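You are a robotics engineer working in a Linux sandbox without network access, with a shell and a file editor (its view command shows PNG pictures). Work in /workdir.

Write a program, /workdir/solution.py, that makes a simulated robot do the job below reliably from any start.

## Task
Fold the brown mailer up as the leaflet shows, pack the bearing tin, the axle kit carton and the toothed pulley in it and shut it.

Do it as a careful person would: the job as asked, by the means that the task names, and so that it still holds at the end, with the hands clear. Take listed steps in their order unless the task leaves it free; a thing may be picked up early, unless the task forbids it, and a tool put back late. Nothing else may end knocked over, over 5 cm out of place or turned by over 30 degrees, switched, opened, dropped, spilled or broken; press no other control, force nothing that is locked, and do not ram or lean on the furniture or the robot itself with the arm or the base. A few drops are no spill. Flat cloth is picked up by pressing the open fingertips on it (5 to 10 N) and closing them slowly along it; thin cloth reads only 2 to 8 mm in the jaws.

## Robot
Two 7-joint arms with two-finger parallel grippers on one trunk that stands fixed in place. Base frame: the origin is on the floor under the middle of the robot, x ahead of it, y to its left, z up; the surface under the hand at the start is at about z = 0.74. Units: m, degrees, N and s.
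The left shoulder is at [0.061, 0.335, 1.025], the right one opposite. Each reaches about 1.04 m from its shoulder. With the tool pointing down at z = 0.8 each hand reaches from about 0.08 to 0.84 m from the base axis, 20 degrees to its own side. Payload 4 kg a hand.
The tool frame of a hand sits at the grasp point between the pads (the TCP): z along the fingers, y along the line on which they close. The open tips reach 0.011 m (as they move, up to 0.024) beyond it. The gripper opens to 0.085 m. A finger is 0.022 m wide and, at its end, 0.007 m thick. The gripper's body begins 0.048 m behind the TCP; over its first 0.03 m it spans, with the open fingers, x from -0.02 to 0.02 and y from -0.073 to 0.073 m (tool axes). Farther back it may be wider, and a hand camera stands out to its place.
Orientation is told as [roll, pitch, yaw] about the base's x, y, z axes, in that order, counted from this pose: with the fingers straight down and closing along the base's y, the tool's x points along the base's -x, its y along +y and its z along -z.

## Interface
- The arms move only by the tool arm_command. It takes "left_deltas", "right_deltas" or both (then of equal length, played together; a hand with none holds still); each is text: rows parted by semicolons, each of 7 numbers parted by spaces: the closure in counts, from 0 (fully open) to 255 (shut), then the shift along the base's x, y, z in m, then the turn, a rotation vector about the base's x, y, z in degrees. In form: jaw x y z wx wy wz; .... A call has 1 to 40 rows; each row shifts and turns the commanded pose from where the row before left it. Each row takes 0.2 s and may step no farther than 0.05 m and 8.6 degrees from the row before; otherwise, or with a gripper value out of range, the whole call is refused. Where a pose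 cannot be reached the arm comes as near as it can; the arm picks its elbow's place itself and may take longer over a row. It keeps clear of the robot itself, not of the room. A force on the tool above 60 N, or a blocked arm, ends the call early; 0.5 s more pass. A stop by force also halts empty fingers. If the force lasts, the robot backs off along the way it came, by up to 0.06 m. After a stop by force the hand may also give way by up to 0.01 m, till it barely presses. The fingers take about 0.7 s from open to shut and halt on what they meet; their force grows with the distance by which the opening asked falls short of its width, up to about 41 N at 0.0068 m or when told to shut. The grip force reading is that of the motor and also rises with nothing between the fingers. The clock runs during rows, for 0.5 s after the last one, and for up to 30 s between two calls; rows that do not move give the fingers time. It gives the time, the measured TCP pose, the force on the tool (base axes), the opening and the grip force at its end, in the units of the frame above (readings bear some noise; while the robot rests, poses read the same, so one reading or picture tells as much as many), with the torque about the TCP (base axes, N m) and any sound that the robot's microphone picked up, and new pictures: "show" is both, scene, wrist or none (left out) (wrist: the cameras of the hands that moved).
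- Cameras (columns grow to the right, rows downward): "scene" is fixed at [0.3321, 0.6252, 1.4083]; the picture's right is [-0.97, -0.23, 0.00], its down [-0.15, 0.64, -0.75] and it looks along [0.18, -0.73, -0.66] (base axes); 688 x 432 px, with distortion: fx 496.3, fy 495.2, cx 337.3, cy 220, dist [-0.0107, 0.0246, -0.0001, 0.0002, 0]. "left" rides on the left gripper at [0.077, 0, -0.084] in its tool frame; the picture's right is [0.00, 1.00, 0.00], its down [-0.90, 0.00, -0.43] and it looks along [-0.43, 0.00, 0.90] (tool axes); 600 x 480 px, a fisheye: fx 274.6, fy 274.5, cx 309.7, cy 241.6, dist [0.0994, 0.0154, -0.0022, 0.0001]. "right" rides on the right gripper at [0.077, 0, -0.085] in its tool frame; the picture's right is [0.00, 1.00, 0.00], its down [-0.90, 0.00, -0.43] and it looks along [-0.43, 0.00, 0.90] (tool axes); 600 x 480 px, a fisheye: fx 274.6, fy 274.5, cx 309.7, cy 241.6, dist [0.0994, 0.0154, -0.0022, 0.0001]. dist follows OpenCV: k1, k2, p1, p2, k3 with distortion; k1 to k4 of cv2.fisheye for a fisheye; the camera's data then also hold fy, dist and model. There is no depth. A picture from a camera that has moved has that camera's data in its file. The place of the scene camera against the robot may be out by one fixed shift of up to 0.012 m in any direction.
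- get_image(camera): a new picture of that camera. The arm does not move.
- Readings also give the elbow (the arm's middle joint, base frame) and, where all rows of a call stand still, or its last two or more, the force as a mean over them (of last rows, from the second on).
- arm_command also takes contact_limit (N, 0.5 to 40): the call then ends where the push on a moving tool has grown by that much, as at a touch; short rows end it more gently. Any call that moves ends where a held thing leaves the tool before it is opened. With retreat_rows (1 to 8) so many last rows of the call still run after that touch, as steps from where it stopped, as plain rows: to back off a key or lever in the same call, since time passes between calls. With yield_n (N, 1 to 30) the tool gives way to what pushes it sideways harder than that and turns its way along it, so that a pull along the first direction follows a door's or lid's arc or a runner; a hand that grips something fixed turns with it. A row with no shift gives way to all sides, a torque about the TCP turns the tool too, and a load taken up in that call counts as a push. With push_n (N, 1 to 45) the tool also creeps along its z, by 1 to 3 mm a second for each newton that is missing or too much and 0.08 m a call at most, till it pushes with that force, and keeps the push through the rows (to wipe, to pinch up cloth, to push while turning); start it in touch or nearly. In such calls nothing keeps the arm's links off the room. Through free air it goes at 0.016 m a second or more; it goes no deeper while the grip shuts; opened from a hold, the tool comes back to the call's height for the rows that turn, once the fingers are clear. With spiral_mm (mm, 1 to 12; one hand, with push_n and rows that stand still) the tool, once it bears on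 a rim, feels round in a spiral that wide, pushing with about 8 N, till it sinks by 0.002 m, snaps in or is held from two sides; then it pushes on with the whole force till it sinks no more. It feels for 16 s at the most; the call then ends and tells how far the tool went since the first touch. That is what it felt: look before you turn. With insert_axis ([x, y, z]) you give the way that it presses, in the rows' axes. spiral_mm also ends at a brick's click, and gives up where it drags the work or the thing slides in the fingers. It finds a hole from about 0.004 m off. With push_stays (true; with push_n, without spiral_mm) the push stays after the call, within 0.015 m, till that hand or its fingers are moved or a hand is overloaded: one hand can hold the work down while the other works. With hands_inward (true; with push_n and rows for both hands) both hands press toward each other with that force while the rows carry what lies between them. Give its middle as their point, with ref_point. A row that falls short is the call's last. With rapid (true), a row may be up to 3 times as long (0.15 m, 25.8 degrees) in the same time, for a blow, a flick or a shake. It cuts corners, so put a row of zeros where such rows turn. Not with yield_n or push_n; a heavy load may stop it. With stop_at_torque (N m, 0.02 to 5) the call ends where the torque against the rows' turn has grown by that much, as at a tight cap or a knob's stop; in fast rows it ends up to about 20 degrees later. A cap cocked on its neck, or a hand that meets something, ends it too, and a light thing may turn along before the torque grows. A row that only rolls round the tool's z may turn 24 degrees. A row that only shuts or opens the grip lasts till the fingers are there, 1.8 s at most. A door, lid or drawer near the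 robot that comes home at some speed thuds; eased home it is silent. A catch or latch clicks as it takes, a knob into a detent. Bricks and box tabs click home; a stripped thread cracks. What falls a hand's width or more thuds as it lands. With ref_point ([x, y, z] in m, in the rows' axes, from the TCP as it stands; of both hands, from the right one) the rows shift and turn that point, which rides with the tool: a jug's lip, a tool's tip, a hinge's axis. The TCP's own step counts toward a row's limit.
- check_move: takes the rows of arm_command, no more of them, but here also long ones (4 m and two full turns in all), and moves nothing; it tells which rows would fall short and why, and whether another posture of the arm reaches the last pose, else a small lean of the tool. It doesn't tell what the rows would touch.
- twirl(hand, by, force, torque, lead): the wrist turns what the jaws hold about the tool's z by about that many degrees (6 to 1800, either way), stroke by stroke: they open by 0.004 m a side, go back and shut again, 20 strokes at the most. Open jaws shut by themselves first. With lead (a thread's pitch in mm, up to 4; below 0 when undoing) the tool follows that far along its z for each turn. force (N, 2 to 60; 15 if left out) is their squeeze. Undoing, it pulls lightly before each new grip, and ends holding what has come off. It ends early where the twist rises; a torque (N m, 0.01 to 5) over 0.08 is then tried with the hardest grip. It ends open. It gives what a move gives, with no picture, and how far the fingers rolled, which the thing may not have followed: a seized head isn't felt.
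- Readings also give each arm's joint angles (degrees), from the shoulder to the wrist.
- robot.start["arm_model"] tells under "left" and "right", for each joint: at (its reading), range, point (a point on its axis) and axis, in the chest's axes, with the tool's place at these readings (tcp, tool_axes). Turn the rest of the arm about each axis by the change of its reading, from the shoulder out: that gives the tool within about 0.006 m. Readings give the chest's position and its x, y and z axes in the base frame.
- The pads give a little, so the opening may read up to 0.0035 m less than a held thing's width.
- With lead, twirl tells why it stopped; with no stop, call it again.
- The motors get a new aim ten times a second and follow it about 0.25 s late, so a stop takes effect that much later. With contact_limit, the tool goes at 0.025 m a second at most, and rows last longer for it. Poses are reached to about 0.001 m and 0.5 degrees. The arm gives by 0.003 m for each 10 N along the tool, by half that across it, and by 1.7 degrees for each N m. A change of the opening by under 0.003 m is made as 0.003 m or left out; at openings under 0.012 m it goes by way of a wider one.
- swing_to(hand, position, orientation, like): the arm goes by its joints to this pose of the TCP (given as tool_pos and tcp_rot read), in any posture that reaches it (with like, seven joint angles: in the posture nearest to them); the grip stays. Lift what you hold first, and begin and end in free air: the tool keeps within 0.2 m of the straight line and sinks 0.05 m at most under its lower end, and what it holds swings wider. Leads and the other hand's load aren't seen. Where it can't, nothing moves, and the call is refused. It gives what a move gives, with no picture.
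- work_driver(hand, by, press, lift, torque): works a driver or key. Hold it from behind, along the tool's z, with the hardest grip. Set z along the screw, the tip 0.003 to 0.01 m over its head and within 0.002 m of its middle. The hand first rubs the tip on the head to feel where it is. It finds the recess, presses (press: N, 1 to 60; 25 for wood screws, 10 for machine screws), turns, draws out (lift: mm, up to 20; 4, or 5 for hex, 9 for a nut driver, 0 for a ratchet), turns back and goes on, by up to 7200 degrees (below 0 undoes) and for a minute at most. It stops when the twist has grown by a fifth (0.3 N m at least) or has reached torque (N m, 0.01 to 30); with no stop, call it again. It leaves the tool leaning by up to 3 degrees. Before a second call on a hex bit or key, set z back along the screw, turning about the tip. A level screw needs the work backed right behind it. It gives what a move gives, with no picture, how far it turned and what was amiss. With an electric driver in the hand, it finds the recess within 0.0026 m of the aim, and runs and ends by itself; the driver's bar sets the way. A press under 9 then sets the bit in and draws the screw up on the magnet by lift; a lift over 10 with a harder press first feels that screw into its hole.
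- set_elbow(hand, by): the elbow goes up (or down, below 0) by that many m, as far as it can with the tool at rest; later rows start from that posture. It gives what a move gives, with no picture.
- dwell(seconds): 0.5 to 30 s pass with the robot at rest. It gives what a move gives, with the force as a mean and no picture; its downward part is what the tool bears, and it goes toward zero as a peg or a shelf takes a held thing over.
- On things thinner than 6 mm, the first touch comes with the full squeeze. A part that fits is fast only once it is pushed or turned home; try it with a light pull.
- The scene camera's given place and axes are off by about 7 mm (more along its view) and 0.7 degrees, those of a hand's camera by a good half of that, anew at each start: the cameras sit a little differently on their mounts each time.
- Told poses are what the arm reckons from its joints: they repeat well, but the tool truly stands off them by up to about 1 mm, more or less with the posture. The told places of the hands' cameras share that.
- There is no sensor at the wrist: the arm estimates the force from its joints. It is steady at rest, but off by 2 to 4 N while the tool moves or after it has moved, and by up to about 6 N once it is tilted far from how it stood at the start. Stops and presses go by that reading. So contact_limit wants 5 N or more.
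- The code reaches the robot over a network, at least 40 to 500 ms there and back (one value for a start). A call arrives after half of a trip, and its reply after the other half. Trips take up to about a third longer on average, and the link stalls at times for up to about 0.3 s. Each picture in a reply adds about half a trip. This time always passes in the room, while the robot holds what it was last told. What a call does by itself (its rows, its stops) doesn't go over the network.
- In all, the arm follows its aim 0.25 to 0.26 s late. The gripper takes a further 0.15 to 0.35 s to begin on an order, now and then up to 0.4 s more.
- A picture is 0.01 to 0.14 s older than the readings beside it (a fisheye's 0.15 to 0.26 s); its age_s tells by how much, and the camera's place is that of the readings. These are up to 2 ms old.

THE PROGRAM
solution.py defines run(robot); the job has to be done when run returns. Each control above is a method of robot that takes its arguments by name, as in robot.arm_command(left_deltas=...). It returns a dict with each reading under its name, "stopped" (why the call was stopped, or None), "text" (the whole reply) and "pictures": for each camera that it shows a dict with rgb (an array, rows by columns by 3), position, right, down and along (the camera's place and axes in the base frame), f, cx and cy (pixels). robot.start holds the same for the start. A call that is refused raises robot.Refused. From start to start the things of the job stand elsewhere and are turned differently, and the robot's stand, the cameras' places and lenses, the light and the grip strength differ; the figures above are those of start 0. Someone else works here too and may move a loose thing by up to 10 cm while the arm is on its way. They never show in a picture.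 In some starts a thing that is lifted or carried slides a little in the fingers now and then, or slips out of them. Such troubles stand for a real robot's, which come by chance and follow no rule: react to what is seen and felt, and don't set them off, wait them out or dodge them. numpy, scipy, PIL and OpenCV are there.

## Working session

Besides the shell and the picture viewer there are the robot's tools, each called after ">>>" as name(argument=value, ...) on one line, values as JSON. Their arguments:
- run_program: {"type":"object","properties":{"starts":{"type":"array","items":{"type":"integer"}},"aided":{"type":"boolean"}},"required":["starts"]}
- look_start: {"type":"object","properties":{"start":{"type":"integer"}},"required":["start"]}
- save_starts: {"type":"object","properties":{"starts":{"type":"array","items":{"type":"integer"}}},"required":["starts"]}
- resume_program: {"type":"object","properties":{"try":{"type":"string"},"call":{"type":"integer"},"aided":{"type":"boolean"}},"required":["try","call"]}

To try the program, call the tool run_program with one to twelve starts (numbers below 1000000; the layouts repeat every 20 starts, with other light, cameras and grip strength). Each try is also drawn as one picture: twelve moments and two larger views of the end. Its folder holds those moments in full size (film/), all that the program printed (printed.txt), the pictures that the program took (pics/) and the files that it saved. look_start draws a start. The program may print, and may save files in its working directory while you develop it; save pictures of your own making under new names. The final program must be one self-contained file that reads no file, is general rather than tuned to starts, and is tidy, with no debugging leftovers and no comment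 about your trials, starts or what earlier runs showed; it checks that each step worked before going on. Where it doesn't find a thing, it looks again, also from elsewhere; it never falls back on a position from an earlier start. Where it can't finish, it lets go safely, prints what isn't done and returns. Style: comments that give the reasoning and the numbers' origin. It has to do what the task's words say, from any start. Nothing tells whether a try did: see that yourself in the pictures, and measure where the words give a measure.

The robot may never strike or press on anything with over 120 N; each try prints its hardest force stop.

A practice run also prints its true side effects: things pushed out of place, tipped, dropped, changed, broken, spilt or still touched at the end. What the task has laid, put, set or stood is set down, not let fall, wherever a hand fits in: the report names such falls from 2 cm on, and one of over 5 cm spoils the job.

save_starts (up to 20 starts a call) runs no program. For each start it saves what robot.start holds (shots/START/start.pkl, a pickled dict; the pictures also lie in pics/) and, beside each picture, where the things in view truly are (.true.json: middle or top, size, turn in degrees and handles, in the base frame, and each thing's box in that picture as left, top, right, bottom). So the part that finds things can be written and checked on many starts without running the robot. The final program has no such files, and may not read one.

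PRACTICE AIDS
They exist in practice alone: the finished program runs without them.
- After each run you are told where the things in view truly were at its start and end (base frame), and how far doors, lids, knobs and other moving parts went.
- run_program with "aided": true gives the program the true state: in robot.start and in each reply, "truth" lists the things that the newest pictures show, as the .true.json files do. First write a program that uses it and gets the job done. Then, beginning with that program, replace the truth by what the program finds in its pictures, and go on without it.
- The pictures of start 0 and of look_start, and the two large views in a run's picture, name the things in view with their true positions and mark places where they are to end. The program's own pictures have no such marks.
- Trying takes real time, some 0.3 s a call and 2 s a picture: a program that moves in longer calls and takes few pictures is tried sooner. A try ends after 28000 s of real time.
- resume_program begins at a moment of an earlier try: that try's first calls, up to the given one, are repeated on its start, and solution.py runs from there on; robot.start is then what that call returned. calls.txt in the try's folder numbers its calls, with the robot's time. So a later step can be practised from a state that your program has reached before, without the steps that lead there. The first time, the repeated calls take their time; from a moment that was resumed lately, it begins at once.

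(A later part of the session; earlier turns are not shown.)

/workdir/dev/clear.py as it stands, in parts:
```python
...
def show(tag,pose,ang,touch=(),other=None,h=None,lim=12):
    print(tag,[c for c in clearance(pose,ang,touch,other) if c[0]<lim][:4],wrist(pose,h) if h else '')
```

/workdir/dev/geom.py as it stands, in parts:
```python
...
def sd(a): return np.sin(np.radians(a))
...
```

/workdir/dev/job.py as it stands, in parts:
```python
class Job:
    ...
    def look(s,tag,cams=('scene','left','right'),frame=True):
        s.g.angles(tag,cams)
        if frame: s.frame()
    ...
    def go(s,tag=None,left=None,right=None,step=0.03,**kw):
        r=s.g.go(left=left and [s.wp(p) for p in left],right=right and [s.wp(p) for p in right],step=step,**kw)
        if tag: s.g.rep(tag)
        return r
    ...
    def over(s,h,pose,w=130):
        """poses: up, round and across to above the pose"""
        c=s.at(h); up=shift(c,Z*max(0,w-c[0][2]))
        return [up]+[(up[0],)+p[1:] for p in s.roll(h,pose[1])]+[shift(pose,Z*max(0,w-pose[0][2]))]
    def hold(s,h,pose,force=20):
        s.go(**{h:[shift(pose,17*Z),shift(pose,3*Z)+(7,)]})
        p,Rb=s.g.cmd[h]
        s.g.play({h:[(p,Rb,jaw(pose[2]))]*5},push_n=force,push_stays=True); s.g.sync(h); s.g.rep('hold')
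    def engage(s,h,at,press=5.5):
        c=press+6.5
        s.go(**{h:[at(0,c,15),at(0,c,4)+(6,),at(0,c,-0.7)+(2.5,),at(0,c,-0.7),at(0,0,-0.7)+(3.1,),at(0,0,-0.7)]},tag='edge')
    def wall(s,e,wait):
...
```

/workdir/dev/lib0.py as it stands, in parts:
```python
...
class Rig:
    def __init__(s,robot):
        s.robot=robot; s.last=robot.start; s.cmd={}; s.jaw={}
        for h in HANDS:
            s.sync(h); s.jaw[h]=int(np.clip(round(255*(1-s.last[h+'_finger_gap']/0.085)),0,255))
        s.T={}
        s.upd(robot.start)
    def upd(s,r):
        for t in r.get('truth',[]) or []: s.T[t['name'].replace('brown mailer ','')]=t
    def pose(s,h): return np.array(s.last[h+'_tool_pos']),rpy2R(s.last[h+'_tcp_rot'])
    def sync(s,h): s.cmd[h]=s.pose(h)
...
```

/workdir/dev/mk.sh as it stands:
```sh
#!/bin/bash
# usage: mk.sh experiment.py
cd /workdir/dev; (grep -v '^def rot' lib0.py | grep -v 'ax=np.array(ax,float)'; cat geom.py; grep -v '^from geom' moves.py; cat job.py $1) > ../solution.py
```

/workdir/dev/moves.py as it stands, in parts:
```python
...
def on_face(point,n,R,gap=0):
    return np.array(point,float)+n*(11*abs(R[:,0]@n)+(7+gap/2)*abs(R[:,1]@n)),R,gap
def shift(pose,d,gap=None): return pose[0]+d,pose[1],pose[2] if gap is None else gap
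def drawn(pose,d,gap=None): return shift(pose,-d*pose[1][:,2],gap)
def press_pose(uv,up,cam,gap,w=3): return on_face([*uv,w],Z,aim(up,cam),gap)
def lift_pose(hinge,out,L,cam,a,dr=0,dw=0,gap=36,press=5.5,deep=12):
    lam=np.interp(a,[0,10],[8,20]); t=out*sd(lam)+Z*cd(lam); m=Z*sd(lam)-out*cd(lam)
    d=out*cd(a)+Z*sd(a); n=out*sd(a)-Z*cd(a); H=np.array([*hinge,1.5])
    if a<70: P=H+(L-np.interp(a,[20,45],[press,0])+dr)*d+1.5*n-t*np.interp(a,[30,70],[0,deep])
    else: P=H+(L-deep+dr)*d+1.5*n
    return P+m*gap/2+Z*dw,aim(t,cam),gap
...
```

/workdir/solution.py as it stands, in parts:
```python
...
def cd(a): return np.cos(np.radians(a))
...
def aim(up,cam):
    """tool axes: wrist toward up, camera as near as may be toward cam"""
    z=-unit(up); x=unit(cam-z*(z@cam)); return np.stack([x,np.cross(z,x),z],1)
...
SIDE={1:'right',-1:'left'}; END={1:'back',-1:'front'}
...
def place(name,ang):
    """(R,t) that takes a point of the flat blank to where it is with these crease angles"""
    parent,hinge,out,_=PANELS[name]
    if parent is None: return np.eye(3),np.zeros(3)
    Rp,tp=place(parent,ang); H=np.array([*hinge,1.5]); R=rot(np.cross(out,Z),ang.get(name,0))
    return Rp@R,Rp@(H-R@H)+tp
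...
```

>>> run_program(starts=[10], aided=true)

```text
start 10: the program ran to its end; ended at 254 s after 57 calls; force stops 0; side effects: none; picture: runs/017_start10/film.png
truly, at the start (base frame, m): brown mailer middle [0.463, 0.014, 0.741], turned -86.0 degrees; bearing tin middle [0.413, 0.363, 0.748], turned -91.0 degrees; brown mailer inside top [0.467, 0.015, 0.743], turned -86.0 degrees; axle kit carton middle [0.435, -0.304, 0.748], turned -79.0 degrees; toothed pulley middle [0.547, -0.26, 0.748], turned -85.0 degrees; brown mailer right inner wall middle [0.477, -0.183, 0.741], turned to 0.0 degrees (shut 90.0, open 0.0); brown mailer right wall top middle [0.474, -0.146, 0.741], turned to 0.0 degrees (shut 90.0, open 0.0); brown mailer left inner wall middle [0.448, 0.212, 0.741], turned to 0.0 degrees (shut 90.0, open 0.0); brown mailer right outer wall middle [0.472, -0.108, 0.741], turned to -0.0 degrees (shut 90.0, open 0.0); brown mailer left wall top middle [0.451, 0.175, 0.741], turned to 0.0 degrees (shut 90.0, open 0.0); brown mailer left outer wall middle [0.454, 0.137, 0.741], turned to -0.0 degrees (shut 90.0, open 0.0); brown mailer left back ear middle [0.544, 0.131, 0.741], turned to 0.0 degrees (shut 90.0, open 0.0); brown mailer right front ear middle [0.381, -0.102, 0.741], turned to -0.0 degrees (shut 90.0, open 0.0); brown mailer right back ear middle [0.56, -0.089, 0.741], turned to 0.0 degrees (shut 90.0, open 0.0); brown mailer left lid wing middle [0.635, 0.13, 0.741], turned to 0.0 degrees (shut 90.0, open 0.0); brown mailer left front ear middle [0.365, 0.117, 0.741], turned to -0.0 degrees (shut 90.0, open 0.0)
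truly, at the end (base frame, m): brown mailer middle [0.459, 0.01, 0.741], turned -83.0 degrees; bearing tin middle [0.413, 0.363, 0.748], turned -91.0 degrees; brown mailer inside top [0.463, 0.011, 0.743], turned -83.0 degrees; axle kit carton middle [0.435, -0.304, 0.748], turned -79.0 degrees; toothed pulley middle [0.547, -0.26, 0.748], turned -85.0 degrees; brown mailer right inner wall middle [0.482, -0.186, 0.743], turned to 0.7 degrees (shut 90.0, open 0.0); brown mailer right wall top middle [0.477, -0.149, 0.742], turned to 0.8 degrees (shut 90.0, open 0.0); brown mailer right front ear middle [0.415, -0.105, 0.775], turned to 5.2 degrees (shut 90.0, open 0.0); brown mailer right outer wall middle [0.473, -0.112, 0.742], turned to 0.2 degrees (shut 90.0, open 0.0); brown mailer right back ear middle [0.533, -0.092, 0.774], turned to 4.9 degrees (shut 90.0, open 0.0); brown mailer right lid wing middle [0.552, -0.082, 0.863], turned to 0.3 degrees (shut 90.0, open 0.0); brown mailer left front ear middle [0.384, 0.112, 0.774], turned to -8.0 degrees (shut 90.0, open 0.0); brown mailer front wall middle [0.4, 0.004, 0.776], turned to 84.3 degrees (shut 90.0, open 0.0); brown mailer left inner wall middle [0.437, 0.207, 0.742], turned to 0.0 degrees (shut 90.0, open 0.0); brown mailer left lid wing middle [0.529, 0.122, 0.863], turned to 0.1 degrees (shut 90.0, open 0.0); brown mailer left wall top middle [0.441, 0.17, 0.742], turned to 0.0 degrees (shut 90.0, open 0.0)
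truly, parts that move: brown mailer right inner wall turns from 90 (shut) to 0 (open) degrees: 0 at the start, 0 to 0.8 on the way, 0.7 at the end; brown mailer right wall top turns from 90 (shut) to 0 (open) degrees: 0 at the start, 0 to 1 on the way, 0.8 at the end; brown mailer left inner wall turns from 90 (shut) to 0 (open) degrees: 0 at the start, -0.2 to 0 on the way, 0 at the end; brown mailer right outer wall turns from 90 (shut) to 0 (open) degrees: -0 at the start, -0 to 2.6 on the way, 0.2 at the end; brown mailer left wall top turns from 90 (shut) to 0 (open) degrees: 0 at the start, -0.3 to 0 on the way, 0 at the end; brown mailer left outer wall turns from 90 (shut) to 0 (open) degrees: -0 at the start, -0 to 0.3 on the way, 0 at the end; brown mailer left back ear turns from 90 (shut) to 0 (open) degrees: 0 at the start, -16.8 to 0.1 on the way, -5.7 at the end; brown mailer right front ear turns from 90 (shut) to 0 (open) degrees: -0 at the start, -23.6 to 88.1 on the way, 5.2 at the end
| l e=[1.4 -2.7 -5.8] 0.7d F=[4.7, 0.3, 8.4] g=0.0000 | r e=[-0.7 0.5 -0.1] 0.5d F=[-3.4, 1.7, 0.9] g=0.0032
 BW=144 LBE=-15 RBE=-22 | M ([0.451, 0.012, 0.741], -81.0, 0)
held BW=144 LBE=-17 RBE=-22 | M ([0.45, 0.012, 0.741], -81.0, 0)
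back t=78.8 | l e=[-2.2 -2.7 -10.7] 0.3d F=[0.2, 0.3, -0.7] g=0.0000 | r e=[-0.1 -0.3 -0.0] 0.4d F=[-4.0, -0.7, -0.5] g=0.0032
rest BW=84 LBE=-6 RBE=5 RFE=1 RIW=1 RWT=1 | M ([0.452, 0.009, 0.741], -78.0, 0)
hold t=91.7 | l e=[0.0 0.0 0.0] 0.0d F=[-4.2, 3.7, 19.3] g=0.0416 | r e=[-0.6 -0.1 0.8] 0.2d F=[1.8, -0.6, 0.4] g=0.0360
edge t=95.2 | l e=[0.0 0.0 0.0] 0.0d F=[-4.0, 3.8, 19.2] g=0.0416 | r e=[0.5 -4.8 1.1] 0.7d F=[2.5, -7.7, 1.9] g=0.0376
lifted t=99.0 | l e=[0.1 0.2 0.0] 0.5d F=[-4.1, 4.4, 18.8] g=0.0412 | r e=[-0.7 -0.5 1.0] 0.2d F=[1.1, -4.8, -1.9] g=0.0360
 BW=84 LFE=1 RBE=5 RFE=88 RIW=1 RWT=1 | M ([0.452, 0.009, 0.742], -78.0, 0)
grip t=102.0 | l e=[-0.5 0.5 -0.2] 0.3d F=[-3.0, 5.3, 19.1] g=0.0416 | r e=[-0.2 0.9 1.3] 0.4d F=[0.9, -1.1, -1.2] g=0.0032
raised t=109.3 | l e=[-0.6 -1.4 -8.9] 0.2d F=[-0.5, -1.0, 1.1] g=0.0000 | r e=[-0.6 -0.1 0.5] 0.5d F=[-4.2, 1.7, 1.2] g=0.0032
 BW=80 FW=88 LFE=1 RBE=5 RFE=1 RIW=1 RWT=1 | M ([0.453, 0.01, 0.742], -79.0, 1)
raised t=112.0 | l e=[-0.6 -1.3 -8.8] 0.2d F=[-0.4, -1.2, 1.1] g=0.0000 | r e=[-0.1 0.4 1.2] 0.4d F=[-3.3, 0.5, -0.1] g=0.0032
 BW=80 FW=129 RBE=5 RFE=-15 RIW=1 RWT=1 | M ([0.454, 0.011, 0.742], -79.0, 1)
near t=115.5 | l e=[-0.6 -0.9 -8.5] 0.6d F=[-1.6, 0.2, 0.6] g=0.0000 | r e=[-0.3 0.5 1.3] 0.3d F=[-3.7, 0.5, -0.1] g=0.0032
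pressed t=117.1 | l e=[-1.4 -1.4 -7.6] 0.7d F=[-3.3, 0.2, 4.6] g=0.0000 | r e=[0.2 -0.4 0.5] 0.7d F=[-1.6, 0.4, -0.6] g=0.0029
 BW=80 FW=138 LBE=-6 LFE=-4 RBE=5 RFE=-20 RIW=1 RWT=1 | M ([0.456, 0.011, 0.742], -80.0, 0)
pressed t=118.7 | l e=[-1.8 -1.2 -6.4] 0.7d F=[-4.1, 0.1, 5.4] g=0.0000 | r e=[-0.1 -0.1 1.6] 0.8d F=[-0.4, 1.6, 2.5] g=0.0032
 BW=80 FW=143 LBE=-6 LFE=-12 RBE=5 RFE=-24 RIW=1 RWT=1 | M ([0.457, 0.011, 0.741], -80.0, 0)
pressed t=120.2 | l e=[-3.0 -1.8 -2.5] 0.5d F=[-8.3, 0.7, 13.7] g=0.0000 | r e=[0.3 -0.1 0.6] 0.6d F=[1.7, 2.2, 0.9] g=0.0032
 BW=80 FW=145 LBE=-6 LFE=-17 RBE=5 RFE=-23 RIW=1 RWT=1 | M ([0.458, 0.011, 0.741], -80.0, 0)
held BW=80 FW=144 LBE=-6 LFE=-19 RBE=5 RFE=-23 RIW=1 RWT=1 | M ([0.459, 0.01, 0.741], -81.0, 0)
back t=250.6 | l e=[-0.4 -1.0 -8.7] 0.5d F=[0.0, -0.8, 0.1] g=0.0000 | r e=[0.0 -0.0 0.8] 0.3d F=[-2.7, 1.1, 0.5] g=0.0029
rest FW=84 LFE=-8 RBE=5 RFE=5 RIW=1 RWT=1 | M ([0.459, 0.01, 0.741], -83.0, 0)
```

```bash
cd /workdir; head -16 runs/017_start10/printed.txt | cut -c1-170; ls runs/017_start10/pics | grep png | tr '\n' ' '; tail -3 runs/017_start10/calls.txt
```

```text
hold t=11.0 | l e=[0.0 0.0 0.0] 0.0d F=[-4.0, 7.2, 18.8] g=0.0416 | r e=[-0.8 0.0 0.6] 0.1d F=[-0.9, -0.3, -0.7] g=0.0360
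edge t=14.6 | l e=[0.1 -0.1 0.0] 0.0d F=[-4.0, 7.2, 18.5] g=0.0416 | r e=[0.2 -5.5 1.0] 0.7d F=[-0.4, -8.4, 3.1] g=0.0376
lifted t=18.3 | l e=[0.0 0.1 0.0] 0.5d F=[-4.4, 7.6, 18.8] g=0.0412 | r e=[-0.4 -1.9 -1.1] 0.1d F=[0.2, -2.1, -1.4] g=0.0360
 RBE=87 | M ([0.463, 0.013, 0.742], -86.0, 0)
grip t=21.6 | l e=[0.9 0.0 -0.3] 0.3d F=[-3.3, 7.3, 17.0] g=0.0416 | r e=[0.2 -0.1 1.0] 0.3d F=[1.0, -1.6, -0.2] g=0.0032
raised t=28.4 | l e=[-2.0 -2.7 -11.4] 0.3d F=[-0.6, -0.8, 0.6] g=0.0000 | r e=[0.4 -0.0 0.8] 0.7d F=[-1.1, 0.4, 2.7] g=0.0032
 BW=89 RBE=9 | M ([0.451, 0.004, 0.742], -77.0, 1)
raised t=31.1 | l e=[-2.0 -2.7 -11.4] 0.3d F=[-0.4, -1.2, 0.4] g=0.0000 | r e=[-0.2 0.3 1.1] 0.3d F=[-0.1, -0.8, 0.7] g=0.0029
 BW=128 FW=1 RBE=-13 | M ([0.452, 0.012, 0.742], -81.0, 1)
near t=34.5 | l e=[-2.2 -2.3 -11.1] 0.3d F=[0.5, -0.7, 0.4] g=0.0000 | r e=[-0.3 0.6 0.4] 0.1d F=[-1.6, -0.5, 0.0] g=0.0029
pressed t=36.1 | l e=[-1.6 -3.0 -10.4] 0.3d F=[1.8, 0.2, 1.4] g=0.0000 | r e=[-0.9 -0.0 0.3] 0.3d F=[-2.7, -0.7, 1.0] g=0.0029
 BW=137 LBE=-3 RBE=-19 | M ([0.452, 0.012, 0.742], -82.0, 0)
pressed t=38.6 | l e=[-1.3 -2.7 -10.0] 0.3d F=[1.9, -0.2, 2.2] g=0.0000 | r e=[-0.6 0.6 0.3] 0.7d F=[-3.5, 1.2, 2.1] g=0.0032
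 BW=143 LBE=-13 RBE=-22 | M ([0.451, 0.012, 0.741], -81.0, 0)
pressed t=40.1 | l e=[1.4 -2.7 -5.8] 0.7d F=[4.7, 0.3, 8.4] g=0.0000 | r e=[-0.7 0.5 -0.1] 0.5d F=[-3.4, 1.7, 0.9] g=0.0032
 BW=144 LBE=-15 RBE=-22 | M ([0.451, 0.012, 0.741], -81.0, 0)
000_left.png 000_right.png 000_scene.png 008_right.png 014_left.png 016_left.png 020_left.png 022_left.png 025_left.png 028_left.png 033_scene.png 034_left.png 035_right.png 043_right.png 049_left.png 051_left.png 055_left.png 057_left.png 059_left.png 068_left.png 072_scene.png 073_left.png 074_right.png 55 252.9 s get_image
56 253.3 s get_image
57 253.7 s get_image
```

```bash
cd /workdir
cat >> dev/moves.py <<'EOF'
def ear_push(s,e,ear,wall=85,off=0,rho=36,r=24):
    R,t=place('%s %s ear'%(SIDE[s],END[e]),{END[e]+' wall':wall,'%s %s ear'%(SIDE[s],END[e]):ear})
    K=[-10,20,60,90,130,170]
    out=np.interp(ear,K,[48,48,40,30,15,0]); mid=np.interp(ear,K,[-14,-10,0,5,14,20])
    A=aim(Z+s*U*np.tan(np.radians(out))-e*V*np.tan(np.radians(mid))/cd(out),-e*V)
    return on_face(R@np.array([s*(85+rho),e*(56.5+r),-off])+t,-R@Z,A)
EOF
cat > dev/t2.py <<'EOF'
from clear import *; from moves import *
H=press_pose((-185,0),Z-0.3*U,U,85)
for e in (1,-1):
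    ear='right %s ear'%END[e]; base={'back wall':84,'front wall':84,'right %s ear'%END[-e]:92 if e<0 else 0}
    for a in (-10,0,20,40,60,75,90,110,130,150,168):
        show('ear %d'%a,ear_push(1,e,a),{**base,ear:a},(ear,),H,'right')
EOF
cd dev; python3 t2.py
```

```text
ear -10 [(0.6, 'foll', 'right back ear')] (550, array([ 608., -359.,  981.]))
ear 0 [(2.2, 'foll', 'right back ear')] (536, array([ 595., -363.,  982.]))
ear 20 [(6.7, 'foll', 'right back ear'), (9.4, 'link', 'right lid wing')] (508, array([ 567., -368.,  985.]))
ear 40 [(5.2, 'link', 'right lid wing'), (9.4, 'foll', 'right back ear')] (464, array([ 525., -352., 1006.]))
ear 60 [(11.5, 'foll', 'right back ear')] (422, array([ 483., -328., 1023.]))
ear 75 [(5.6, 'box', 'right lid wing'), (11.8, 'foll', 'right back ear')] (403, array([ 462., -296., 1042.]))
ear 90 [(-1.4, 'box', 'right lid wing'), (8.2, 'foll', 'right back ear')] (391, array([ 444., -259., 1057.]))
ear 110 [(5.6, 'box', 'right lid wing'), (5.7, 'foll', 'right back ear')] (380, array([ 416., -209., 1073.]))
ear 130 [(6.1, 'foll', 'right back ear')] (381, array([ 392., -155., 1082.]))
ear 150 [(7.2, 'foll', 'right back ear')] (400, array([ 381., -102., 1085.]))
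ear 168 [(8.9, 'pad', 'back wall'), (9.5, 'box', 'lid'), (9.5, 'box', 'right lid wing'), (9.5, 'foll', 'right back ear')] (424, array([ 376.,  -57., 1082.]))
ear -10 [(0.6, 'foll', 'right front ear')] (236, array([ 292., -359.,  981.]))
ear 0 [(2.2, 'foll', 'right front ear')] (250, array([ 305., -363.,  982.]))
ear 20 [(6.7, 'foll', 'right front ear')] (277, array([ 333., -368.,  985.]))
ear 40 [(9.4, 'foll', 'right front ear')] (315, array([ 375., -352., 1006.]))
ear 60 [(11.5, 'foll', 'right front ear')] (356, array([ 417., -328., 1023.]))
ear 75 [(8.1, 'cam', 'right lid wing'), (11.8, 'foll', 'right front ear')] (379, array([ 438., -296., 1042.]))
ear 90 [(-1.4, 'cam', 'right lid wing'), (8.2, 'foll', 'right front ear')] (404, array([ 456., -259., 1057.]))
ear 110 [(-1.5, 'cam', 'right lid wing'), (5.7, 'foll', 'right front ear'), (7.1, 'mod', 'lid'), (11.2, 'foll', 'right back ear')] (444, array([ 484., -209., 1073.]))
ear 130 [(-1.5, 'cam', 'right lid wing'), (-1.5, 'mod', 'tuck flap'), (-1.3, 'cam', 'lid'), (5.9, 'link', 'right back ear')] (485, array([ 508., -155., 1082.]))
ear 150 [(-1.5, 'mod', 'lid'), (-1.4, 'cam', 'right lid wing'), (-1.2, 'mod', 'tuck flap'), (7.2, 'foll', 'right front ear')] (517, array([ 519., -102., 1085.]))
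ear 168 [(-1.4, 'body', 'tuck flap'), (-1.3, 'cam', 'lid'), (-0.6, 'mod', 'right lid wing'), (8.9, 'pad', 'front wall')] (543, array([ 524.,  -57., 1082.]))
```

```bash
cd /workdir; python3 - <<'EOF'
s=open('dev/moves.py').read()
s=s[:s.index('def ear_push')]
s+='''def ear_push(s,e,ear,wall=85,off=0,rho=36,r=24):
    R,t=place('%s %s ear'%(SIDE[s],END[e]),{END[e]+' wall':wall,'%s %s ear'%(SIDE[s],END[e]):ear})
    K=[-10,20,60,90,130,170]
    out=np.interp(ear,K,[52,52,42,32,15,0]); mid=np.interp(ear,K,[-18,-10,4,13,17,20] if e>0 else [-18,-10,0,0,4,8])
    A=aim(Z+s*U*np.tan(np.radians(out))-e*V*np.tan(np.radians(mid))/cd(out),-V)
    return on_face(R@np.array([s*(85+rho),e*(56.5+r),-off])+t,-R@Z,A)
def side_angles(s,outer,bend): return {SIDE[s]+' outer wall':outer,SIDE[s]+' wall top':bend/2,SIDE[s]+' inner wall':bend/2}
def side_point(s,outer,bend,rho,off=0):
    R,t=place(SIDE[s]+' inner wall',side_angles(s,outer,bend)); return R@np.array([s*(164+rho),-6,-off])+t
def finger_at(point,lean,out,cam,gap,which):
    """inner (which=-1) or outer (+1) finger's pad edge at point"""
    return point+which*(Z*sd(lean)-out*cd(lean))*gap/2,aim(out*sd(lean)+Z*cd(lean),cam),gap
def side_lift(s,a,dr=0,dw=0): return lift_pose((s*88.3,-6),s*U,141.7,-V,a,dr,dw)
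def side_over(s,outer,bend,off=0): return finger_at(side_point(s,outer,bend,54,off),20,s*U,-V,36,1)
def fork1(s,outer,bend,off=0): return finger_at(side_point(s,outer,bend,38,off+np.interp(bend+outer,[90,180],[6,1])),np.interp(bend+outer,[120,180],[45,32]),s*U,-V,54,-1)
def fork2(s,lean,w,gap=54,u=92): return finger_at(np.array([s*u,-6,w]),lean,s*U,-V,gap,1)
def side_hold(s): return press_pose((-s*52,-8),Z-s*U*0.15-V*0.04,-s*U,0)
'''
open('dev/moves.py','w').write(s)
EOF
cd dev; python3 t2.py | cut -c1-140| awk 'length>50'; cat > t3.py <<'EOF'
from clear import *; from moves import *
s=1;H=side_hold(s)
base={'back wall':86,'front wall':86,**{'%s %s ear'%(a,b):90 for a in ('left','right') for b in ('front','back')}}
show('hold',H,base,('base',),None,'left'); show('hold',H,{**base,**side_angles(-1,90,180)},('base',),None,'left')
t=('right inner wall','table')
for a in (0,30,60,90): show('lift %d'%a,side_lift(s,a),{**base,**side_angles(s,a,0)},t,H,'right')
for b in (30,60,90,105): show('over %d'%b,side_over(s,90,b),{**base,**side_angles(s,90,b)},t,H,'right')
for a,b in ((45,50),(70,55),(90,60),(90,75),(90,90)): p=fork1(s,a,b); show('fork %d %d %s'%(a,b,p[0]+p[1][:,1]*27*np.sign(p[1][0,1])),p,{**base,**side_angles(s,a,b)},t,H,'right')
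for l,w,g,b in ((32,46,54,90),(16,42,54,112),(0,36,54,130),(0,30,30,155),(0,28,10,180)): show('fork2 %d'%l,fork2(s,l,w,g,92 if g>10 else 90),{**base,**side_angles(s,90,b)},t,H,'right')
EOF
python3 t3.py | cut -c1-170
```

```text
ear -10 [(2.3, 'foll', 'right back ear')] (574, array([ 630., -369.,  959.]))
ear 0 [(3.6, 'foll', 'right back ear')] (554, array([ 610., -375.,  963.]))
ear 20 [(8.1, 'foll', 'right back ear')] (511, array([ 567., -383.,  968.]))
ear 40 [(10.0, 'link', 'right lid wing'), (10.1, 'foll', 'right back ear')] (454, array([ 513., -365.,  994.]))
ear 60 [(11.9, 'foll', 'right back ear')] (399, array([ 460., -336., 1015.]))
ear 90 [(11.5, 'box', 'right lid wing'), (11.5, 'foll', 'right back ear')] (344, array([ 398., -266., 1045.]))
ear 110 [(7.9, 'foll', 'right back ear')] (349, array([ 385., -211., 1065.]))
ear 130 [(7.3, 'foll', 'right back ear')] (366, array([ 375., -154., 1077.]))
ear 150 [(7.9, 'foll', 'right back ear')] (394, array([ 373., -102., 1082.]))
ear 168 [(8.9, 'pad', 'back wall'), (9.6, 'foll', 'right back ear'), (9.8, 'box', 'lid'), (9.8, 'box', 'right lid wing')] (424, array([ 375.
ear -10 [(2.3, 'foll', 'right front ear')] (221, array([ 270., -369.,  959.]))
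ear 0 [(3.6, 'foll', 'right front ear')] (241, array([ 290., -375.,  963.]))
ear 20 [(8.1, 'foll', 'right front ear')] (282, array([ 333., -383.,  968.]))
ear 40 [(10.6, 'foll', 'right front ear')] (317, array([ 376., -364.,  993.]))
ear 90 [(7.7, 'foll', 'right front ear')] (373, array([ 427., -269., 1052.]))
ear 110 [(3.5, 'foll', 'right front ear')] (401, array([ 441., -216., 1075.]))
ear 130 [(1.8, 'foll', 'right front ear')] (433, array([ 451., -158., 1090.]))
ear 150 [(2.0, 'foll', 'right front ear')] (464, array([ 456., -104., 1097.]))
ear 168 [(3.4, 'foll', 'right front ear'), (8.9, 'pad', 'front wall')] (490, array([ 457.,  -57., 1098.]))
hold [(2.2, 'link', 'front wall'), (2.8, 'link', 'left front ear'), (3.0, 'pad', 'table'), (5.5, 'link', 'left back ear')] (439, array([ 429.,  102., 1075.]))
hold [(-1.4, 'link', 'left inner wall'), (-1.4, 'link', 'left wall top'), (2.2, 'link', 'front wall'), (2.8, 'link', 'left front ear')] (439, array([ 429.,  102., 1075.])
lift 0 [] (395, array([ 444., -253., 1072.]))
lift 30 [] (398, array([ 444., -306., 1129.]))
lift 60 [] (419, array([ 444., -254., 1174.]))
lift 90 [] (443, array([ 444., -187., 1190.]))
over 30 [] (451, array([ 444., -158., 1184.]))
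over 60 [(9.9, 'pad', 'other')] (453, array([ 444., -136., 1164.]))
over 90 [(0.4, 'back', 'other')] (450, array([ 444., -127., 1136.]))
over 105 [(0.3, 'link', 'other')] (446, array([ 444., -127., 1121.]))
fork 45 50 [181.45  -6.    56.89] [] (389, array([ 444., -396., 1050.]))
fork 70 55 [132.68  -6.    69.84] [] (385, array([ 444., -342., 1067.]))
fork 90 60 [96.39 -6.   65.3 ] [(6.6, 'pad', 'right outer wall'), (8.1, 'pad', 'right wall top'), (11.1, 'pad', 'right front ear')] (391, array([ 444., -281., 1081.]))
fork 90 75 [92.48 -6.   57.7 ] [(2.7, 'pad', 'right outer wall'), (6.0, 'pad', 'right front ear'), (7.3, 'pad', 'right back ear'), (9.3, 'pad', 'right wall top')] (394, a
fork 90 90 [91.36 -6.   49.12] [(1.6, 'pad', 'right outer wall'), (4.9, 'pad', 'right front ear'), (5.9, 'pad', 'right back ear')] (398, array([ 444., -244., 1084.]))
fork2 32 [(2.2, 'pad', 'right outer wall'), (5.5, 'pad', 'right front ear'), (6.3, 'pad', 'right back ear')] (398, array([ 444., -244., 1080.]))
fork2 16 [(2.2, 'pad', 'right outer wall'), (5.5, 'pad', 'right front ear'), (6.2, 'pad', 'right back ear'), (9.9, 'pad', 'right wall top')] (430, array([ 444., -157., 11
fork2 0 [(2.2, 'pad', 'right outer wall'), (2.2, 'pad', 'right wall top'), (5.5, 'pad', 'right front ear'), (6.0, 'pad', 'right back ear')] (476, array([ 444.,  -65., 110
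fork2 0 [(2.2, 'pad', 'right outer wall'), (3.6, 'pad', 'right wall top'), (5.5, 'pad', 'right front ear'), (5.9, 'pad', 'right back ear')] (468, array([ 444.,  -77., 110
fork2 0 [(0.2, 'pad', 'right outer wall'), (3.1, 'foll', 'right inner wall'), (3.1, 'link', 'right wall top'), (3.5, 'pad', 'right front ear')] (464, array([ 444.,  -85.,
```

```bash
cd /workdir; python3 - <<'EOF'
s=open('dev/moves.py').read()
s=s.replace("press_pose((-s*52,-8),Z-s*U*0.15-V*0.04,-s*U,0)","press_pose((-s*42,-4),Z-s*U*0.12-V*0.04,-s*U,0)").replace("[-18,-10,0,0,4,8]","[-18,-10,0,2,7,9]")
open('dev/moves.py','w').write(s)
s=open('dev/lib0.py').read()
s=s.replace("s.robot=robot; s.last=robot.start;","s.robot=robot; s.last=robot.start if 'left_tool_pos' in robot.start else robot.dwell(seconds=0.5);")
s=s.replace("        s.upd(robot.start)\n","        s.upd(robot.start)\n        if 'brown mailer' not in s.T:\n            for c in ('scene','left','right'): s.upd(robot.get_image(camera=c))\n")
open('dev/lib0.py','w').write(s)
EOF
cat >> dev/job.py <<'EOF'
    def unhold(s,h,dz=40):
        s.go(**{h:[shift(s.at(h),dz*Z)]*2}); s.g.sync(h)
    def ears(s,sd_,top=168,wait=10):
        h,o=SIDE[sd_],SIDE[-sd_]
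        H=press_pose((-sd_*160,0),Z-0.3*sd_*U,sd_*U,85)
        s.go(**{o:s.over(o,H)}); s.hold(o,H)
        for e in (1,-1):
            p=ear_push(sd_,e,-10,off=10)
            s.go(**{h:[shift(s.at(h),0*Z)]+s.over(h,drawn(p,70),110)+[drawn(p,70),p]})
            s.go(**{h:[ear_push(sd_,e,a) for a in np.linspace(-10,top,24)]},tag='ear'); s.look('',(o,),False)
            s.robot.dwell(seconds=wait)
            s.go(**{h:[ear_push(sd_,e,a) for a in np.linspace(top,70,12)]+[drawn(ear_push(sd_,e,70),90)]}); s.look('rest',(h,),False)
        s.unhold(o,100); s.look('ears')
    def side(s,k):
        h,o=SIDE[k],SIDE[-k]; H=side_hold(k)
        at=lambda a,dr=0,dw=0:side_lift(k,a,dr,dw)
        s.go(**{o:s.over(o,H),h:s.over(h,at(0,12))}); s.hold(o,H); s.engage(h,at)
        for rng in ((1,2,4,6,9,12),(16,20,25,30,36,43),(50,57,64,72,80,90)):
            s.go(**{h:[at(a) for a in rng]},tag='lift'); s.look('',(h,),False)
        s.go(**{h:[side_over(k,90,b) for b in range(0,81,8)]},tag='over'); s.look('',(h,),False)
        s.go(**{h:[side_over(k,90,b) for b in range(80,40,-10)]+[side_over(k,a,40) for a in (80,70,60,50,40)]+[side_over(k,40,40,30)]}); s.look('roof',(h,),False)
        s.go(**{h:[fork1(k,45,40,25)]*2})
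        s.go(**{h:[fork1(k,a,b) for a,b in ((45,40),(55,44),(65,48),(75,52),(83,56),(90,60),(90,68),(90,75),(90,82),(90,90))]},tag='fork1'); s.look('',(h,),False)
        s.go(**{h:[fork2(k,l,w) for l,w in ((32,46),(24,44),(16,42),(8,39),(0,36))]},tag='fork2'); s.look('',(h,),False)
        for g,w,u in ((42,33,92),(30,30,92),(20,30,91),(12,30,90),(0,30,85)):
            s.go(**{h:[fork2(k,0,w,g,u)]*3},tag='pinch%d'%g); s.look('',(h,),False)
        s.go(**{h:[fork2(k,0,30,36,103)]*3+[fork2(k,0,130,36,103)]}); s.unhold(o,120); s.look('done')
EOF
cat > dev/e8.py <<'EOF'
def run(robot):
    J=Job(robot)
    J.ears(1); J.ears(-1)
EOF
dev/mk.sh e8.py; python3 -c "import solution"
```

```text
(no output)
```

>>> resume_program(try="017_start10", call=57, aided=true)

```text
start 10: the program ran to its end; ended at 353 s after 29 calls; force stops 0; side effects: spares mailer right inner is still touched; picture: runs/018_start10/film.png
truly, at the start (base frame, m): brown mailer middle [0.463, 0.014, 0.741], turned -86.0 degrees; bearing tin middle [0.413, 0.363, 0.748], turned -91.0 degrees; brown mailer inside top [0.467, 0.015, 0.743], turned -86.0 degrees; axle kit carton middle [0.435, -0.304, 0.748], turned -79.0 degrees; toothed pulley middle [0.547, -0.26, 0.748], turned -85.0 degrees; brown mailer right inner wall middle [0.477, -0.183, 0.741], turned to 0.0 degrees (shut 90.0, open 0.0); brown mailer right wall top middle [0.474, -0.146, 0.741], turned to 0.0 degrees (shut 90.0, open 0.0); brown mailer left inner wall middle [0.448, 0.212, 0.741], turned to 0.0 degrees (shut 90.0, open 0.0); brown mailer right outer wall middle [0.472, -0.108, 0.741], turned to -0.0 degrees (shut 90.0, open 0.0); brown mailer left wall top middle [0.451, 0.175,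 0.741], turned to 0.0 degrees (shut 90.0, open 0.0); brown mailer left outer wall middle [0.454, 0.137, 0.741], turned to -0.0 degrees (shut 90.0, open 0.0); brown mailer left back ear middle [0.544, 0.131, 0.741], turned to 0.0 degrees (shut 90.0, open 0.0); brown mailer right front ear middle [0.381, -0.102, 0.741], turned to -0.0 degrees (shut 90.0, open 0.0); brown mailer right back ear middle [0.56, -0.089, 0.741], turned to 0.0 degrees (shut 90.0, open 0.0); brown mailer left lid wing middle [0.635, 0.13, 0.741], turned to 0.0 degrees (shut 90.0, open 0.0); brown mailer left front ear middle [0.365, 0.117, 0.741], turned to -0.0 degrees (shut 90.0, open 0.0)
truly, at the end (base frame, m): brown mailer middle [0.458, 0.011, 0.742], turned -83.0 degrees; bearing tin middle [0.413, 0.363, 0.748], turned -91.0 degrees; brown mailer inside top [0.462, 0.012, 0.743], turned -83.0 degrees; axle kit carton middle [0.435, -0.304, 0.748], turned -79.0 degrees; toothed pulley middle [0.547, -0.26, 0.748], turned -85.0 degrees; brown mailer right wall top middle [0.477, -0.148, 0.741], turned to -0.8 degrees (shut 90.0, open 0.0); brown mailer right inner wall middle [0.482, -0.185, 0.741], turned to 0.9 degrees (shut 90.0, open 0.0); brown mailer right outer wall middle [0.473, -0.111, 0.741], turned to -0.0 degrees (shut 90.0, open 0.0); brown mailer right front ear middle [0.427, -0.076, 0.78], turned to 95.2 degrees (shut 90.0, open 0.0); brown mailer right back ear middle [0.513, -0.066, 0.782], turned to 92.7 degrees (shut 90.0, open 0.0); brown mailer left front ear middle [0.376, 0.112, 0.773], turned to -7.9 degrees (shut 90.0, open 0.0); brown mailer left inner wall middle [0.433, 0.208, 0.742], turned to 0.7 degrees (shut 90.0, open 0.0); brown mailer left wall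 top middle [0.438, 0.171, 0.742], turned to -0.7 degrees (shut 90.0, open 0.0); brown mailer left outer wall middle [0.443, 0.133, 0.742], turned to 0.1 degrees (shut 90.0, open 0.0); brown mailer right lid wing middle [0.57, -0.078, 0.857], turned to 0.3 degrees (shut 90.0, open 0.0); brown mailer left back ear middle [0.493, 0.097, 0.781], turned to 98.7 degrees (shut 90.0, open 0.0)
truly, parts that move: brown mailer right inner wall turns from 90 (shut) to 0 (open) degrees: 0 at the start, 0 to 0.9 on the way, 0.9 at the end; brown mailer right wall top turns from 90 (shut) to 0 (open) degrees: 0 at the start, -0.8 to 1 on the way, -0.8 at the end; brown mailer left inner wall turns from 90 (shut) to 0 (open) degrees: 0 at the start, -0.2 to 0.8 on the way, 0.7 at the end; brown mailer right outer wall turns from 90 (shut) to 0 (open) degrees: -0 at the start, -0 to 4 on the way, -0 at the end; brown mailer left wall top turns from 90 (shut) to 0 (open) degrees: 0 at the start, -0.7 to 0 on the way, -0.7 at the end; brown mailer left outer wall turns from 90 (shut) to 0 (open) degrees: -0 at the start, -0 to 0.3 on the way, 0.1 at the end; brown mailer left back ear turns from 90 (shut) to 0 (open) degrees: 0 at the start, -16.8 to 165.4 on the way, 98.7 at the end; brown mailer right front ear turns from 90 (shut) to 0 (open) degrees: -0 at the start, -23.6 to 159.9 on the way, 95.2 at the end
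hold t=259.4 | l e=[0.0 0.0 0.0] 0.0d F=[-4.9, 4.6, 18.7] g=0.0855 | r e=[-0.3 -0.1 0.1] 0.0d F=[-2.3, 0.6, -2.2] g=0.0400
ear t=269.7 | l e=[0.3 -0.3 -0.1] 0.2d F=[-4.4, 3.9, 18.0] g=0.0855 | r e=[0.1 -1.1 1.0] 0.3d F=[-0.1, -0.9, -0.8] g=0.0000
 BW=69 FW=84 LBE=-6 LFE=-8 LIW=1 RBE=157 RFE=5 | M ([0.459, 0.01, 0.742], -84.0, 0)
rest LBE=-6 LFE=-8 LIW=1 LWT=-1 RBE=93 RFE=5 RWT=1 | M ([0.459, 0.01, 0.742], -84.0, 0)
ear t=296.3 | l e=[0.5 -0.6 0.0] 0.1d F=[-3.7, 3.4, 18.8] g=0.0855 | r e=[-0.1 -1.2 -0.9] 0.2d F=[0.9, 0.7, -1.7] g=0.0000
 BW=69 FW=75 LBE=-6 LFE=-8 LIW=1 LWT=-1 RBE=93 RFE=160 RWT=1 | M ([0.459, 0.01, 0.742], -84.0, 0)
rest LBE=-6 LFE=-8 LIW=1 LWT=-1 RBE=93 RFE=95 RWT=1 | M ([0.459, 0.01, 0.742], -84.0, 0)
ears LBE=-6 LFE=-8 LIW=1 LWT=-1 RBE=93 RFE=95 RWT=1 | M ([0.459, 0.01, 0.742], -84.0, 0)
hold t=323.8 | l e=[-0.3 -0.2 -0.1] 0.0d F=[0.2, 0.3, -0.5] g=0.0848 | r e=[0.0 0.0 0.0] 0.0d F=[-2.5, -6.5, 18.5] g=0.0855
ear t=334.5 | l e=[-0.3 0.6 0.1] 0.4d F=[-0.3, 2.3, 0.9] g=0.0000 | r e=[0.3 1.8 -0.3] 0.3d F=[-0.7, -4.0, 19.4] g=0.0861
 BW=70 FW=75 LBE=165 LLW=126 lid=1 RBE=93 RFE=95 RIW=1 ROW=4 RWT=-1 | M ([0.457, 0.011, 0.748], -83.0, 4)
rest LBE=99 LFE=-8 LIW=1 LLW=74 LWT=-1 RBE=93 RFE=95 RIW=1 RWT=-1 | M ([0.458, 0.011, 0.742], -83.0, 0)
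  >> ['left hand out of reach, approached as far as the arm can: row 6 (row 6: joint 4 at its end (1 is at the shoulder); short by 0.026 m and 3.0 degrees)']
FAR ['left'] [[-57.6, 50.2, -61.5, 145.0, 30.4, -8.2, 150.0], [-14.4, 52.3, -41.2, 107.7, 32.0, 29.6, 54.4]] [[0.224, 0.6048, 1.298], [0.3778, -0.4191, 1.2851]] [[0.3772, 0.1855, 0.8645], [0.4775, -0.1501, 0.7556]]
```

```bash
cd /workdir; sed -n '56,80p' runs/018_start10/calls.txt | tr '\n' ';'; cat > dev/e9.py <<'EOF'
def run(robot):
    J=Job(robot); s=J
    H=press_pose((-160,0),Z-0.3*U,U,85)
    s.go(left=s.over('left',H)); s.hold('left',H)
    def P(e,wall,off=0):
        R,t=place(END[e]+' wall',{END[e]+' wall':wall})
        return on_face(R@np.array([68,e*108,-off])+t,-R@Z,aim(Z+U*(1.7 if e>0 else 0.4)+e*V*(0.9 if e>0 else 0.5),-V))
    for e in (-1,1):
        p=drawn(P(e,60,8),90)
        s.go(right=[shift(s.at('right'),60*U)]+s.over('right',p,110)+[p,P(e,60,8)])
        for top in (84,90,97):
            s.go(right=[P(e,a) for a in np.linspace(60,top,8)],tag='push'); s.look('top %d'%top,('left',),False)
            s.go(right=[P(e,a) for a in np.linspace(top,60,8)]); s.look('rest',('left',),False)
        s.go(right=[p])
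    s.unhold('left',100); s.look('')
    J.side(1)
EOF
dev/mk.sh e9.py; cd dev; python3 - <<'EOF'
from clear import *; from moves import *
def P(e,wall,off=0):
        R,t=place(END[e]+' wall',{END[e]+' wall':wall})
        return on_face(R@np.array([68,e*108,-off])+t,-R@Z,aim(Z+U*(1.7 if e>0 else 0.4)+e*V*(0.9 if e>0 else 0.5),-V))
for e in (-1,1):
  for a in (69,90): show('%d %d'%(e,a),P(e,a),{'front wall':a,'back wall':a,'right back ear':93,'right front ear':93},(END[e]+' wall',),None,'right')
EOF
```

```text
56 253.3 s get_image;57 253.7 s get_image;58 255.6 s arm_command;59 257.6 s arm_command;60 259.4 s arm_command;61 264.1 s arm_command;62 269.7 s arm_command;63 270.0 s get_image;64 280.9 s dwell;65 285.4 s arm_command;66 285.6 s get_image;67 289.9 s arm_command;68 296.3 s arm_command;69 296.6 s get_image;70 307.5 s dwell;71 312.0 s arm_command;72 312.2 s get_image;73 314.1 s arm_command;74 314.4 s get_image;75 314.8 s get_image;76 315.2 s get_image;77 319.3 s arm_command;78 322.0 s arm_command;79 323.8 s arm_command;80 328.9 s arm_command;-1 69 [(4.3, 'pad', 'right front ear'), (7.7, 'foll', 'front wall')] (227, array([ 222., -181., 1066.]))
-1 90 [(5.4, 'back', 'right front ear')] (243, array([ 241., -181., 1074.]))
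1 69 [(-0.9, 'foll', 'right lid wing'), (3.5, 'back', 'lid'), (4.6, 'pad', 'right back ear'), (8.2, 'foll', 'back wall')] (622, array([ 677., -330.,  939.]))
1 90 [(4.3, 'pad', 'right back ear'), (5.3, 'back', 'lid'), (6.7, 'pad', 'right lid wing')] (601, array([ 657., -330.,  947.]))
```

```bash
cd /workdir; python3 - <<'EOF'
s=open('dev/e9.py').read()
s=s.replace("np.array([68,e*108,-off])+t,-R@Z,aim(Z+U*(1.7 if e>0 else 0.4)+e*V*(0.9 if e>0 else 0.5),-V))","np.array([72 if e>0 else 40,e*(100 if e>0 else 116),-off])+t,-R@Z,aim(Z+U*(2.2 if e>0 else 0.0)+e*V*(1.4 if e>0 else 0.45),-V))")
s=s.replace("[shift(s.at('right'),60*U)]+s.over","[shift(s.at('right'),140*U+40*V)]+s.over")
open('dev/e9.py','w').write(s)
EOF
dev/mk.sh e9.py
```

```text
(no output)
```

>>> resume_program(try="018_start10", call=76, aided=true)

```text
start 10: the program ran to its end; ended at 351 s after 18 calls; force stops 0; side effects: spares mailer right dust is still touched; spares mailer left inner is still touched; picture: runs/019_start10/film.png
truly, at the start (base frame, m): brown mailer middle [0.463, 0.014, 0.741], turned -86.0 degrees; bearing tin middle [0.413, 0.363, 0.748], turned -91.0 degrees; brown mailer inside top [0.467, 0.015, 0.743], turned -86.0 degrees; axle kit carton middle [0.435, -0.304, 0.748], turned -79.0 degrees; toothed pulley middle [0.547, -0.26, 0.748], turned -85.0 degrees; brown mailer right inner wall middle [0.477, -0.183, 0.741], turned to 0.0 degrees (shut 90.0, open 0.0); brown mailer right wall top middle [0.474, -0.146, 0.741], turned to 0.0 degrees (shut 90.0, open 0.0); brown mailer left inner wall middle [0.448, 0.212, 0.741], turned to 0.0 degrees (shut 90.0, open 0.0); brown mailer right outer wall middle [0.472, -0.108, 0.741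], turned to -0.0 degrees (shut 90.0, open 0.0); brown mailer left wall top middle [0.451, 0.175, 0.741], turned to 0.0 degrees (shut 90.0, open 0.0); brown mailer left outer wall middle [0.454, 0.137, 0.741], turned to -0.0 degrees (shut 90.0, open 0.0); brown mailer left back ear middle [0.544, 0.131, 0.741], turned to 0.0 degrees (shut 90.0, open 0.0); brown mailer right front ear middle [0.381, -0.102, 0.741], turned to -0.0 degrees (shut 90.0, open 0.0); brown mailer right back ear middle [0.56, -0.089, 0.741], turned to 0.0 degrees (shut 90.0, open 0.0); brown mailer left lid wing middle [0.635, 0.13, 0.741], turned to 0.0 degrees (shut 90.0, open 0.0); brown mailer left front ear middle [0.365, 0.117, 0.741], turned to -0.0 degrees (shut 90.0, open 0.0)
truly, at the end (base frame, m): brown mailer middle [0.462, 0.009, 0.742], turned -83.0 degrees; bearing tin middle [0.413, 0.363, 0.748], turned -91.0 degrees; brown mailer inside top [0.466, 0.009, 0.743], turned -83.0 degrees; axle kit carton middle [0.435, -0.304, 0.748], turned -79.0 degrees; toothed pulley middle [0.547, -0.26, 0.748], turned -85.0 degrees; brown mailer left wall top middle [0.442, 0.168, 0.741], turned to -0.7 degrees (shut 90.0, open 0.0); brown mailer left inner wall middle [0.437, 0.205, 0.741], turned to 0.7 degrees (shut 90.0, open 0.0); brown mailer left outer wall middle [0.447, 0.131, 0.741], turned to -0.0 degrees (shut 90.0, open 0.0); brown mailer right lid wing middle [0.605, -0.077, 0.84], turned to -1.9 degrees (shut 90.0, open 0.0); brown mailer left front ear middle [0.387, 0.11, 0.774], turned to -7.9 degrees (shut 90.0, open 0.0); brown mailer left back ear middle [0.526, 0.128, 0.767], turned to -5.6 degrees (shut 90.0, open 0.0); brown mailer right back ear middle [0.528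, -0.067, 0.783], turned to 92.7 degrees (shut 90.0, open 0.0); brown mailer lid middle [0.591, 0.025, 0.841], turned to -0.4 degrees (shut 90.0, open 0.0); brown mailer left lid wing middle [0.578, 0.127, 0.841], turned to 0.1 degrees (shut 90.0, open 0.0); brown mailer tuck flap middle [0.642, 0.032, 0.91], turned to -0.0 degrees (shut 90.0, open 0.0); brown mailer front wall middle [0.404, 0.002, 0.776], turned to 86.7 degrees (shut 90.0, open 0.0)
truly, parts that move: brown mailer right inner wall turns from 90 (shut) to 0 (open) degrees: 0 at the start, 0 to 0.7 on the way, 0.6 at the end; brown mailer right wall top turns from 90 (shut) to 0 (open) degrees: 0 at the start, 0 to 0.8 on the way, 0.7 at the end; brown mailer left inner wall turns from 90 (shut) to 0 (open) degrees: 0 at the start, 0 to 0.8 on the way, 0.7 at the end; brown mailer right outer wall turns from 90 (shut) to 0 (open) degrees: -0 at the start, -0 to 0.2 on the way, 0 at the end; brown mailer left wall top turns from 90 (shut) to 0 (open) degrees: 0 at the start, -0.7 to 0 on the way, -0.7 at the end; brown mailer left outer wall turns from 90 (shut) to 0 (open) degrees: -0 at the start, -0 to 0.1 on the way, -0 at the end; brown mailer left back ear turns from 90 (shut) to 0 (open) degrees: 0 at the start, -5.7 to 0 on the way, -5.6 at the end; brown mailer right front ear turns from 90 (shut) to 0 (open) degrees: -0 at the start, -0 to 159.9 on the way, 95.2 at the end
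hold t=320.4 | l e=[0.0 0.0 0.0] 0.0d F=[-3.1, 6.7, 18.2] g=0.0855 | r e=[-0.2 0.0 0.2] 0.1d F=[-0.6, 1.3, -0.2] g=0.0000
push t=328.9 | l e=[0.0 -0.4 -0.1] 0.1d F=[-2.7, 5.3, 19.9] g=0.0855 | r e=[-0.9 -0.6 -0.2] 0.3d F=[-1.3, 0.5, -2.5] g=0.0000
top 84 BW=69 FW=83 LBE=-6 LFE=-8 LIW=1 RBE=93 RFE=95 | M ([0.459, 0.009, 0.742], -84.0, 0)
rest BW=69 FW=83 LBE=-6 LFE=-8 LIW=1 RBE=93 RFE=95 | M ([0.459, 0.009, 0.742], -84.0, 0)
push t=334.4 | l e=[0.0 -0.6 -0.1] 0.1d F=[-2.5, 5.2, 19.7] g=0.0855 | r e=[-1.1 -0.6 0.0] 0.3d F=[-0.4, 0.0, -1.8] g=0.0000
top 90 BW=69 FW=89 LBE=-6 LFE=-8 LIW=1 RBE=93 RFE=95 | M ([0.459, 0.009, 0.742], -84.0, 0)
rest FW=87 LBE=-6 LFE=-8 LIW=1 RBE=93 RFE=95 RWT=1 | M ([0.459, 0.009, 0.742], -84.0, 0)
push t=340.0 | l e=[0.2 -1.6 0.0] 0.4d F=[-2.5, 3.0, 18.5] g=0.0855 | r e=[-1.3 -2.0 -0.7] 0.3d F=[-0.6, -1.9, -0.3] g=0.0000
top 97 BW=69 FW=92 LBE=-6 LFE=-8 LIW=1 RBE=93 RFE=95 | M ([0.462, 0.009, 0.742], -83.0, 0)
rest BW=69 FW=87 LBE=-6 LFE=-8 LIW=1 RBE=93 RFE=95 | M ([0.462, 0.009, 0.742], -83.0, 0)
  >> ['right hand out of reach, approached as far as the arm can: row 22 (row 22: joint 6, 7 at its end (1 is at the shoulder); short by 0.017 m and 4.0 degrees)']
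FAR ['right'] [[-5.1, 43.0, -22.6, 118.7, -2.3, 15.6, 75.0], [-7.6, 99.8, -130.9, 22.2, 67.3, 116.9, 175.1]] [[0.3431, 0.361, 1.334], [0.47, -0.4011, 0.9582]] [[0.4433, 0.1695, 0.7555], [0.6129, -0.1308, 0.8591]]
```

```bash
cd /workdir
cat >> dev/moves.py <<'EOF'
def nudge(k,e,wall,off=0):
    R,t=place(END[e]+' wall',{END[e]+' wall':wall})
    if e>0: return on_face(R@np.array([k*40,287,-off])+t,-R@Z,aim(Z+k*U*0.5+V*0.1,-V))
    return on_face(R@np.array([k*40,-116,-off])+t,-R@Z,aim(Z-V*0.4,-V))
EOF
cat > dev/e9.py <<'EOF'
def run(robot):
    J=Job(robot); s=J
    H=press_pose((-160,0),Z-0.3*U,U,85)
    s.go(left=s.over('left',H)); s.hold('left',H)
    for e in (-1,1):
        p=nudge(1,e,62,8)
        s.go(right=s.over('right',p,110 if e<0 else 280)+[p])
        s.go(right=[nudge(1,e,a) for a in np.linspace(62,93,10)],tag='push'); s.look('top',('left',),False)
        s.go(right=[nudge(1,e,a) for a in (90,85,80)]+[shift(nudge(1,e,80),50*Z)]); s.look('rest',('left',),False)
    s.go(right=[shift(s.at('right'),200*U-100*V)])
    s.unhold('left',100); s.look('')
    J.side(1)
EOF
dev/mk.sh e9.py
```

```text
(no output)
```

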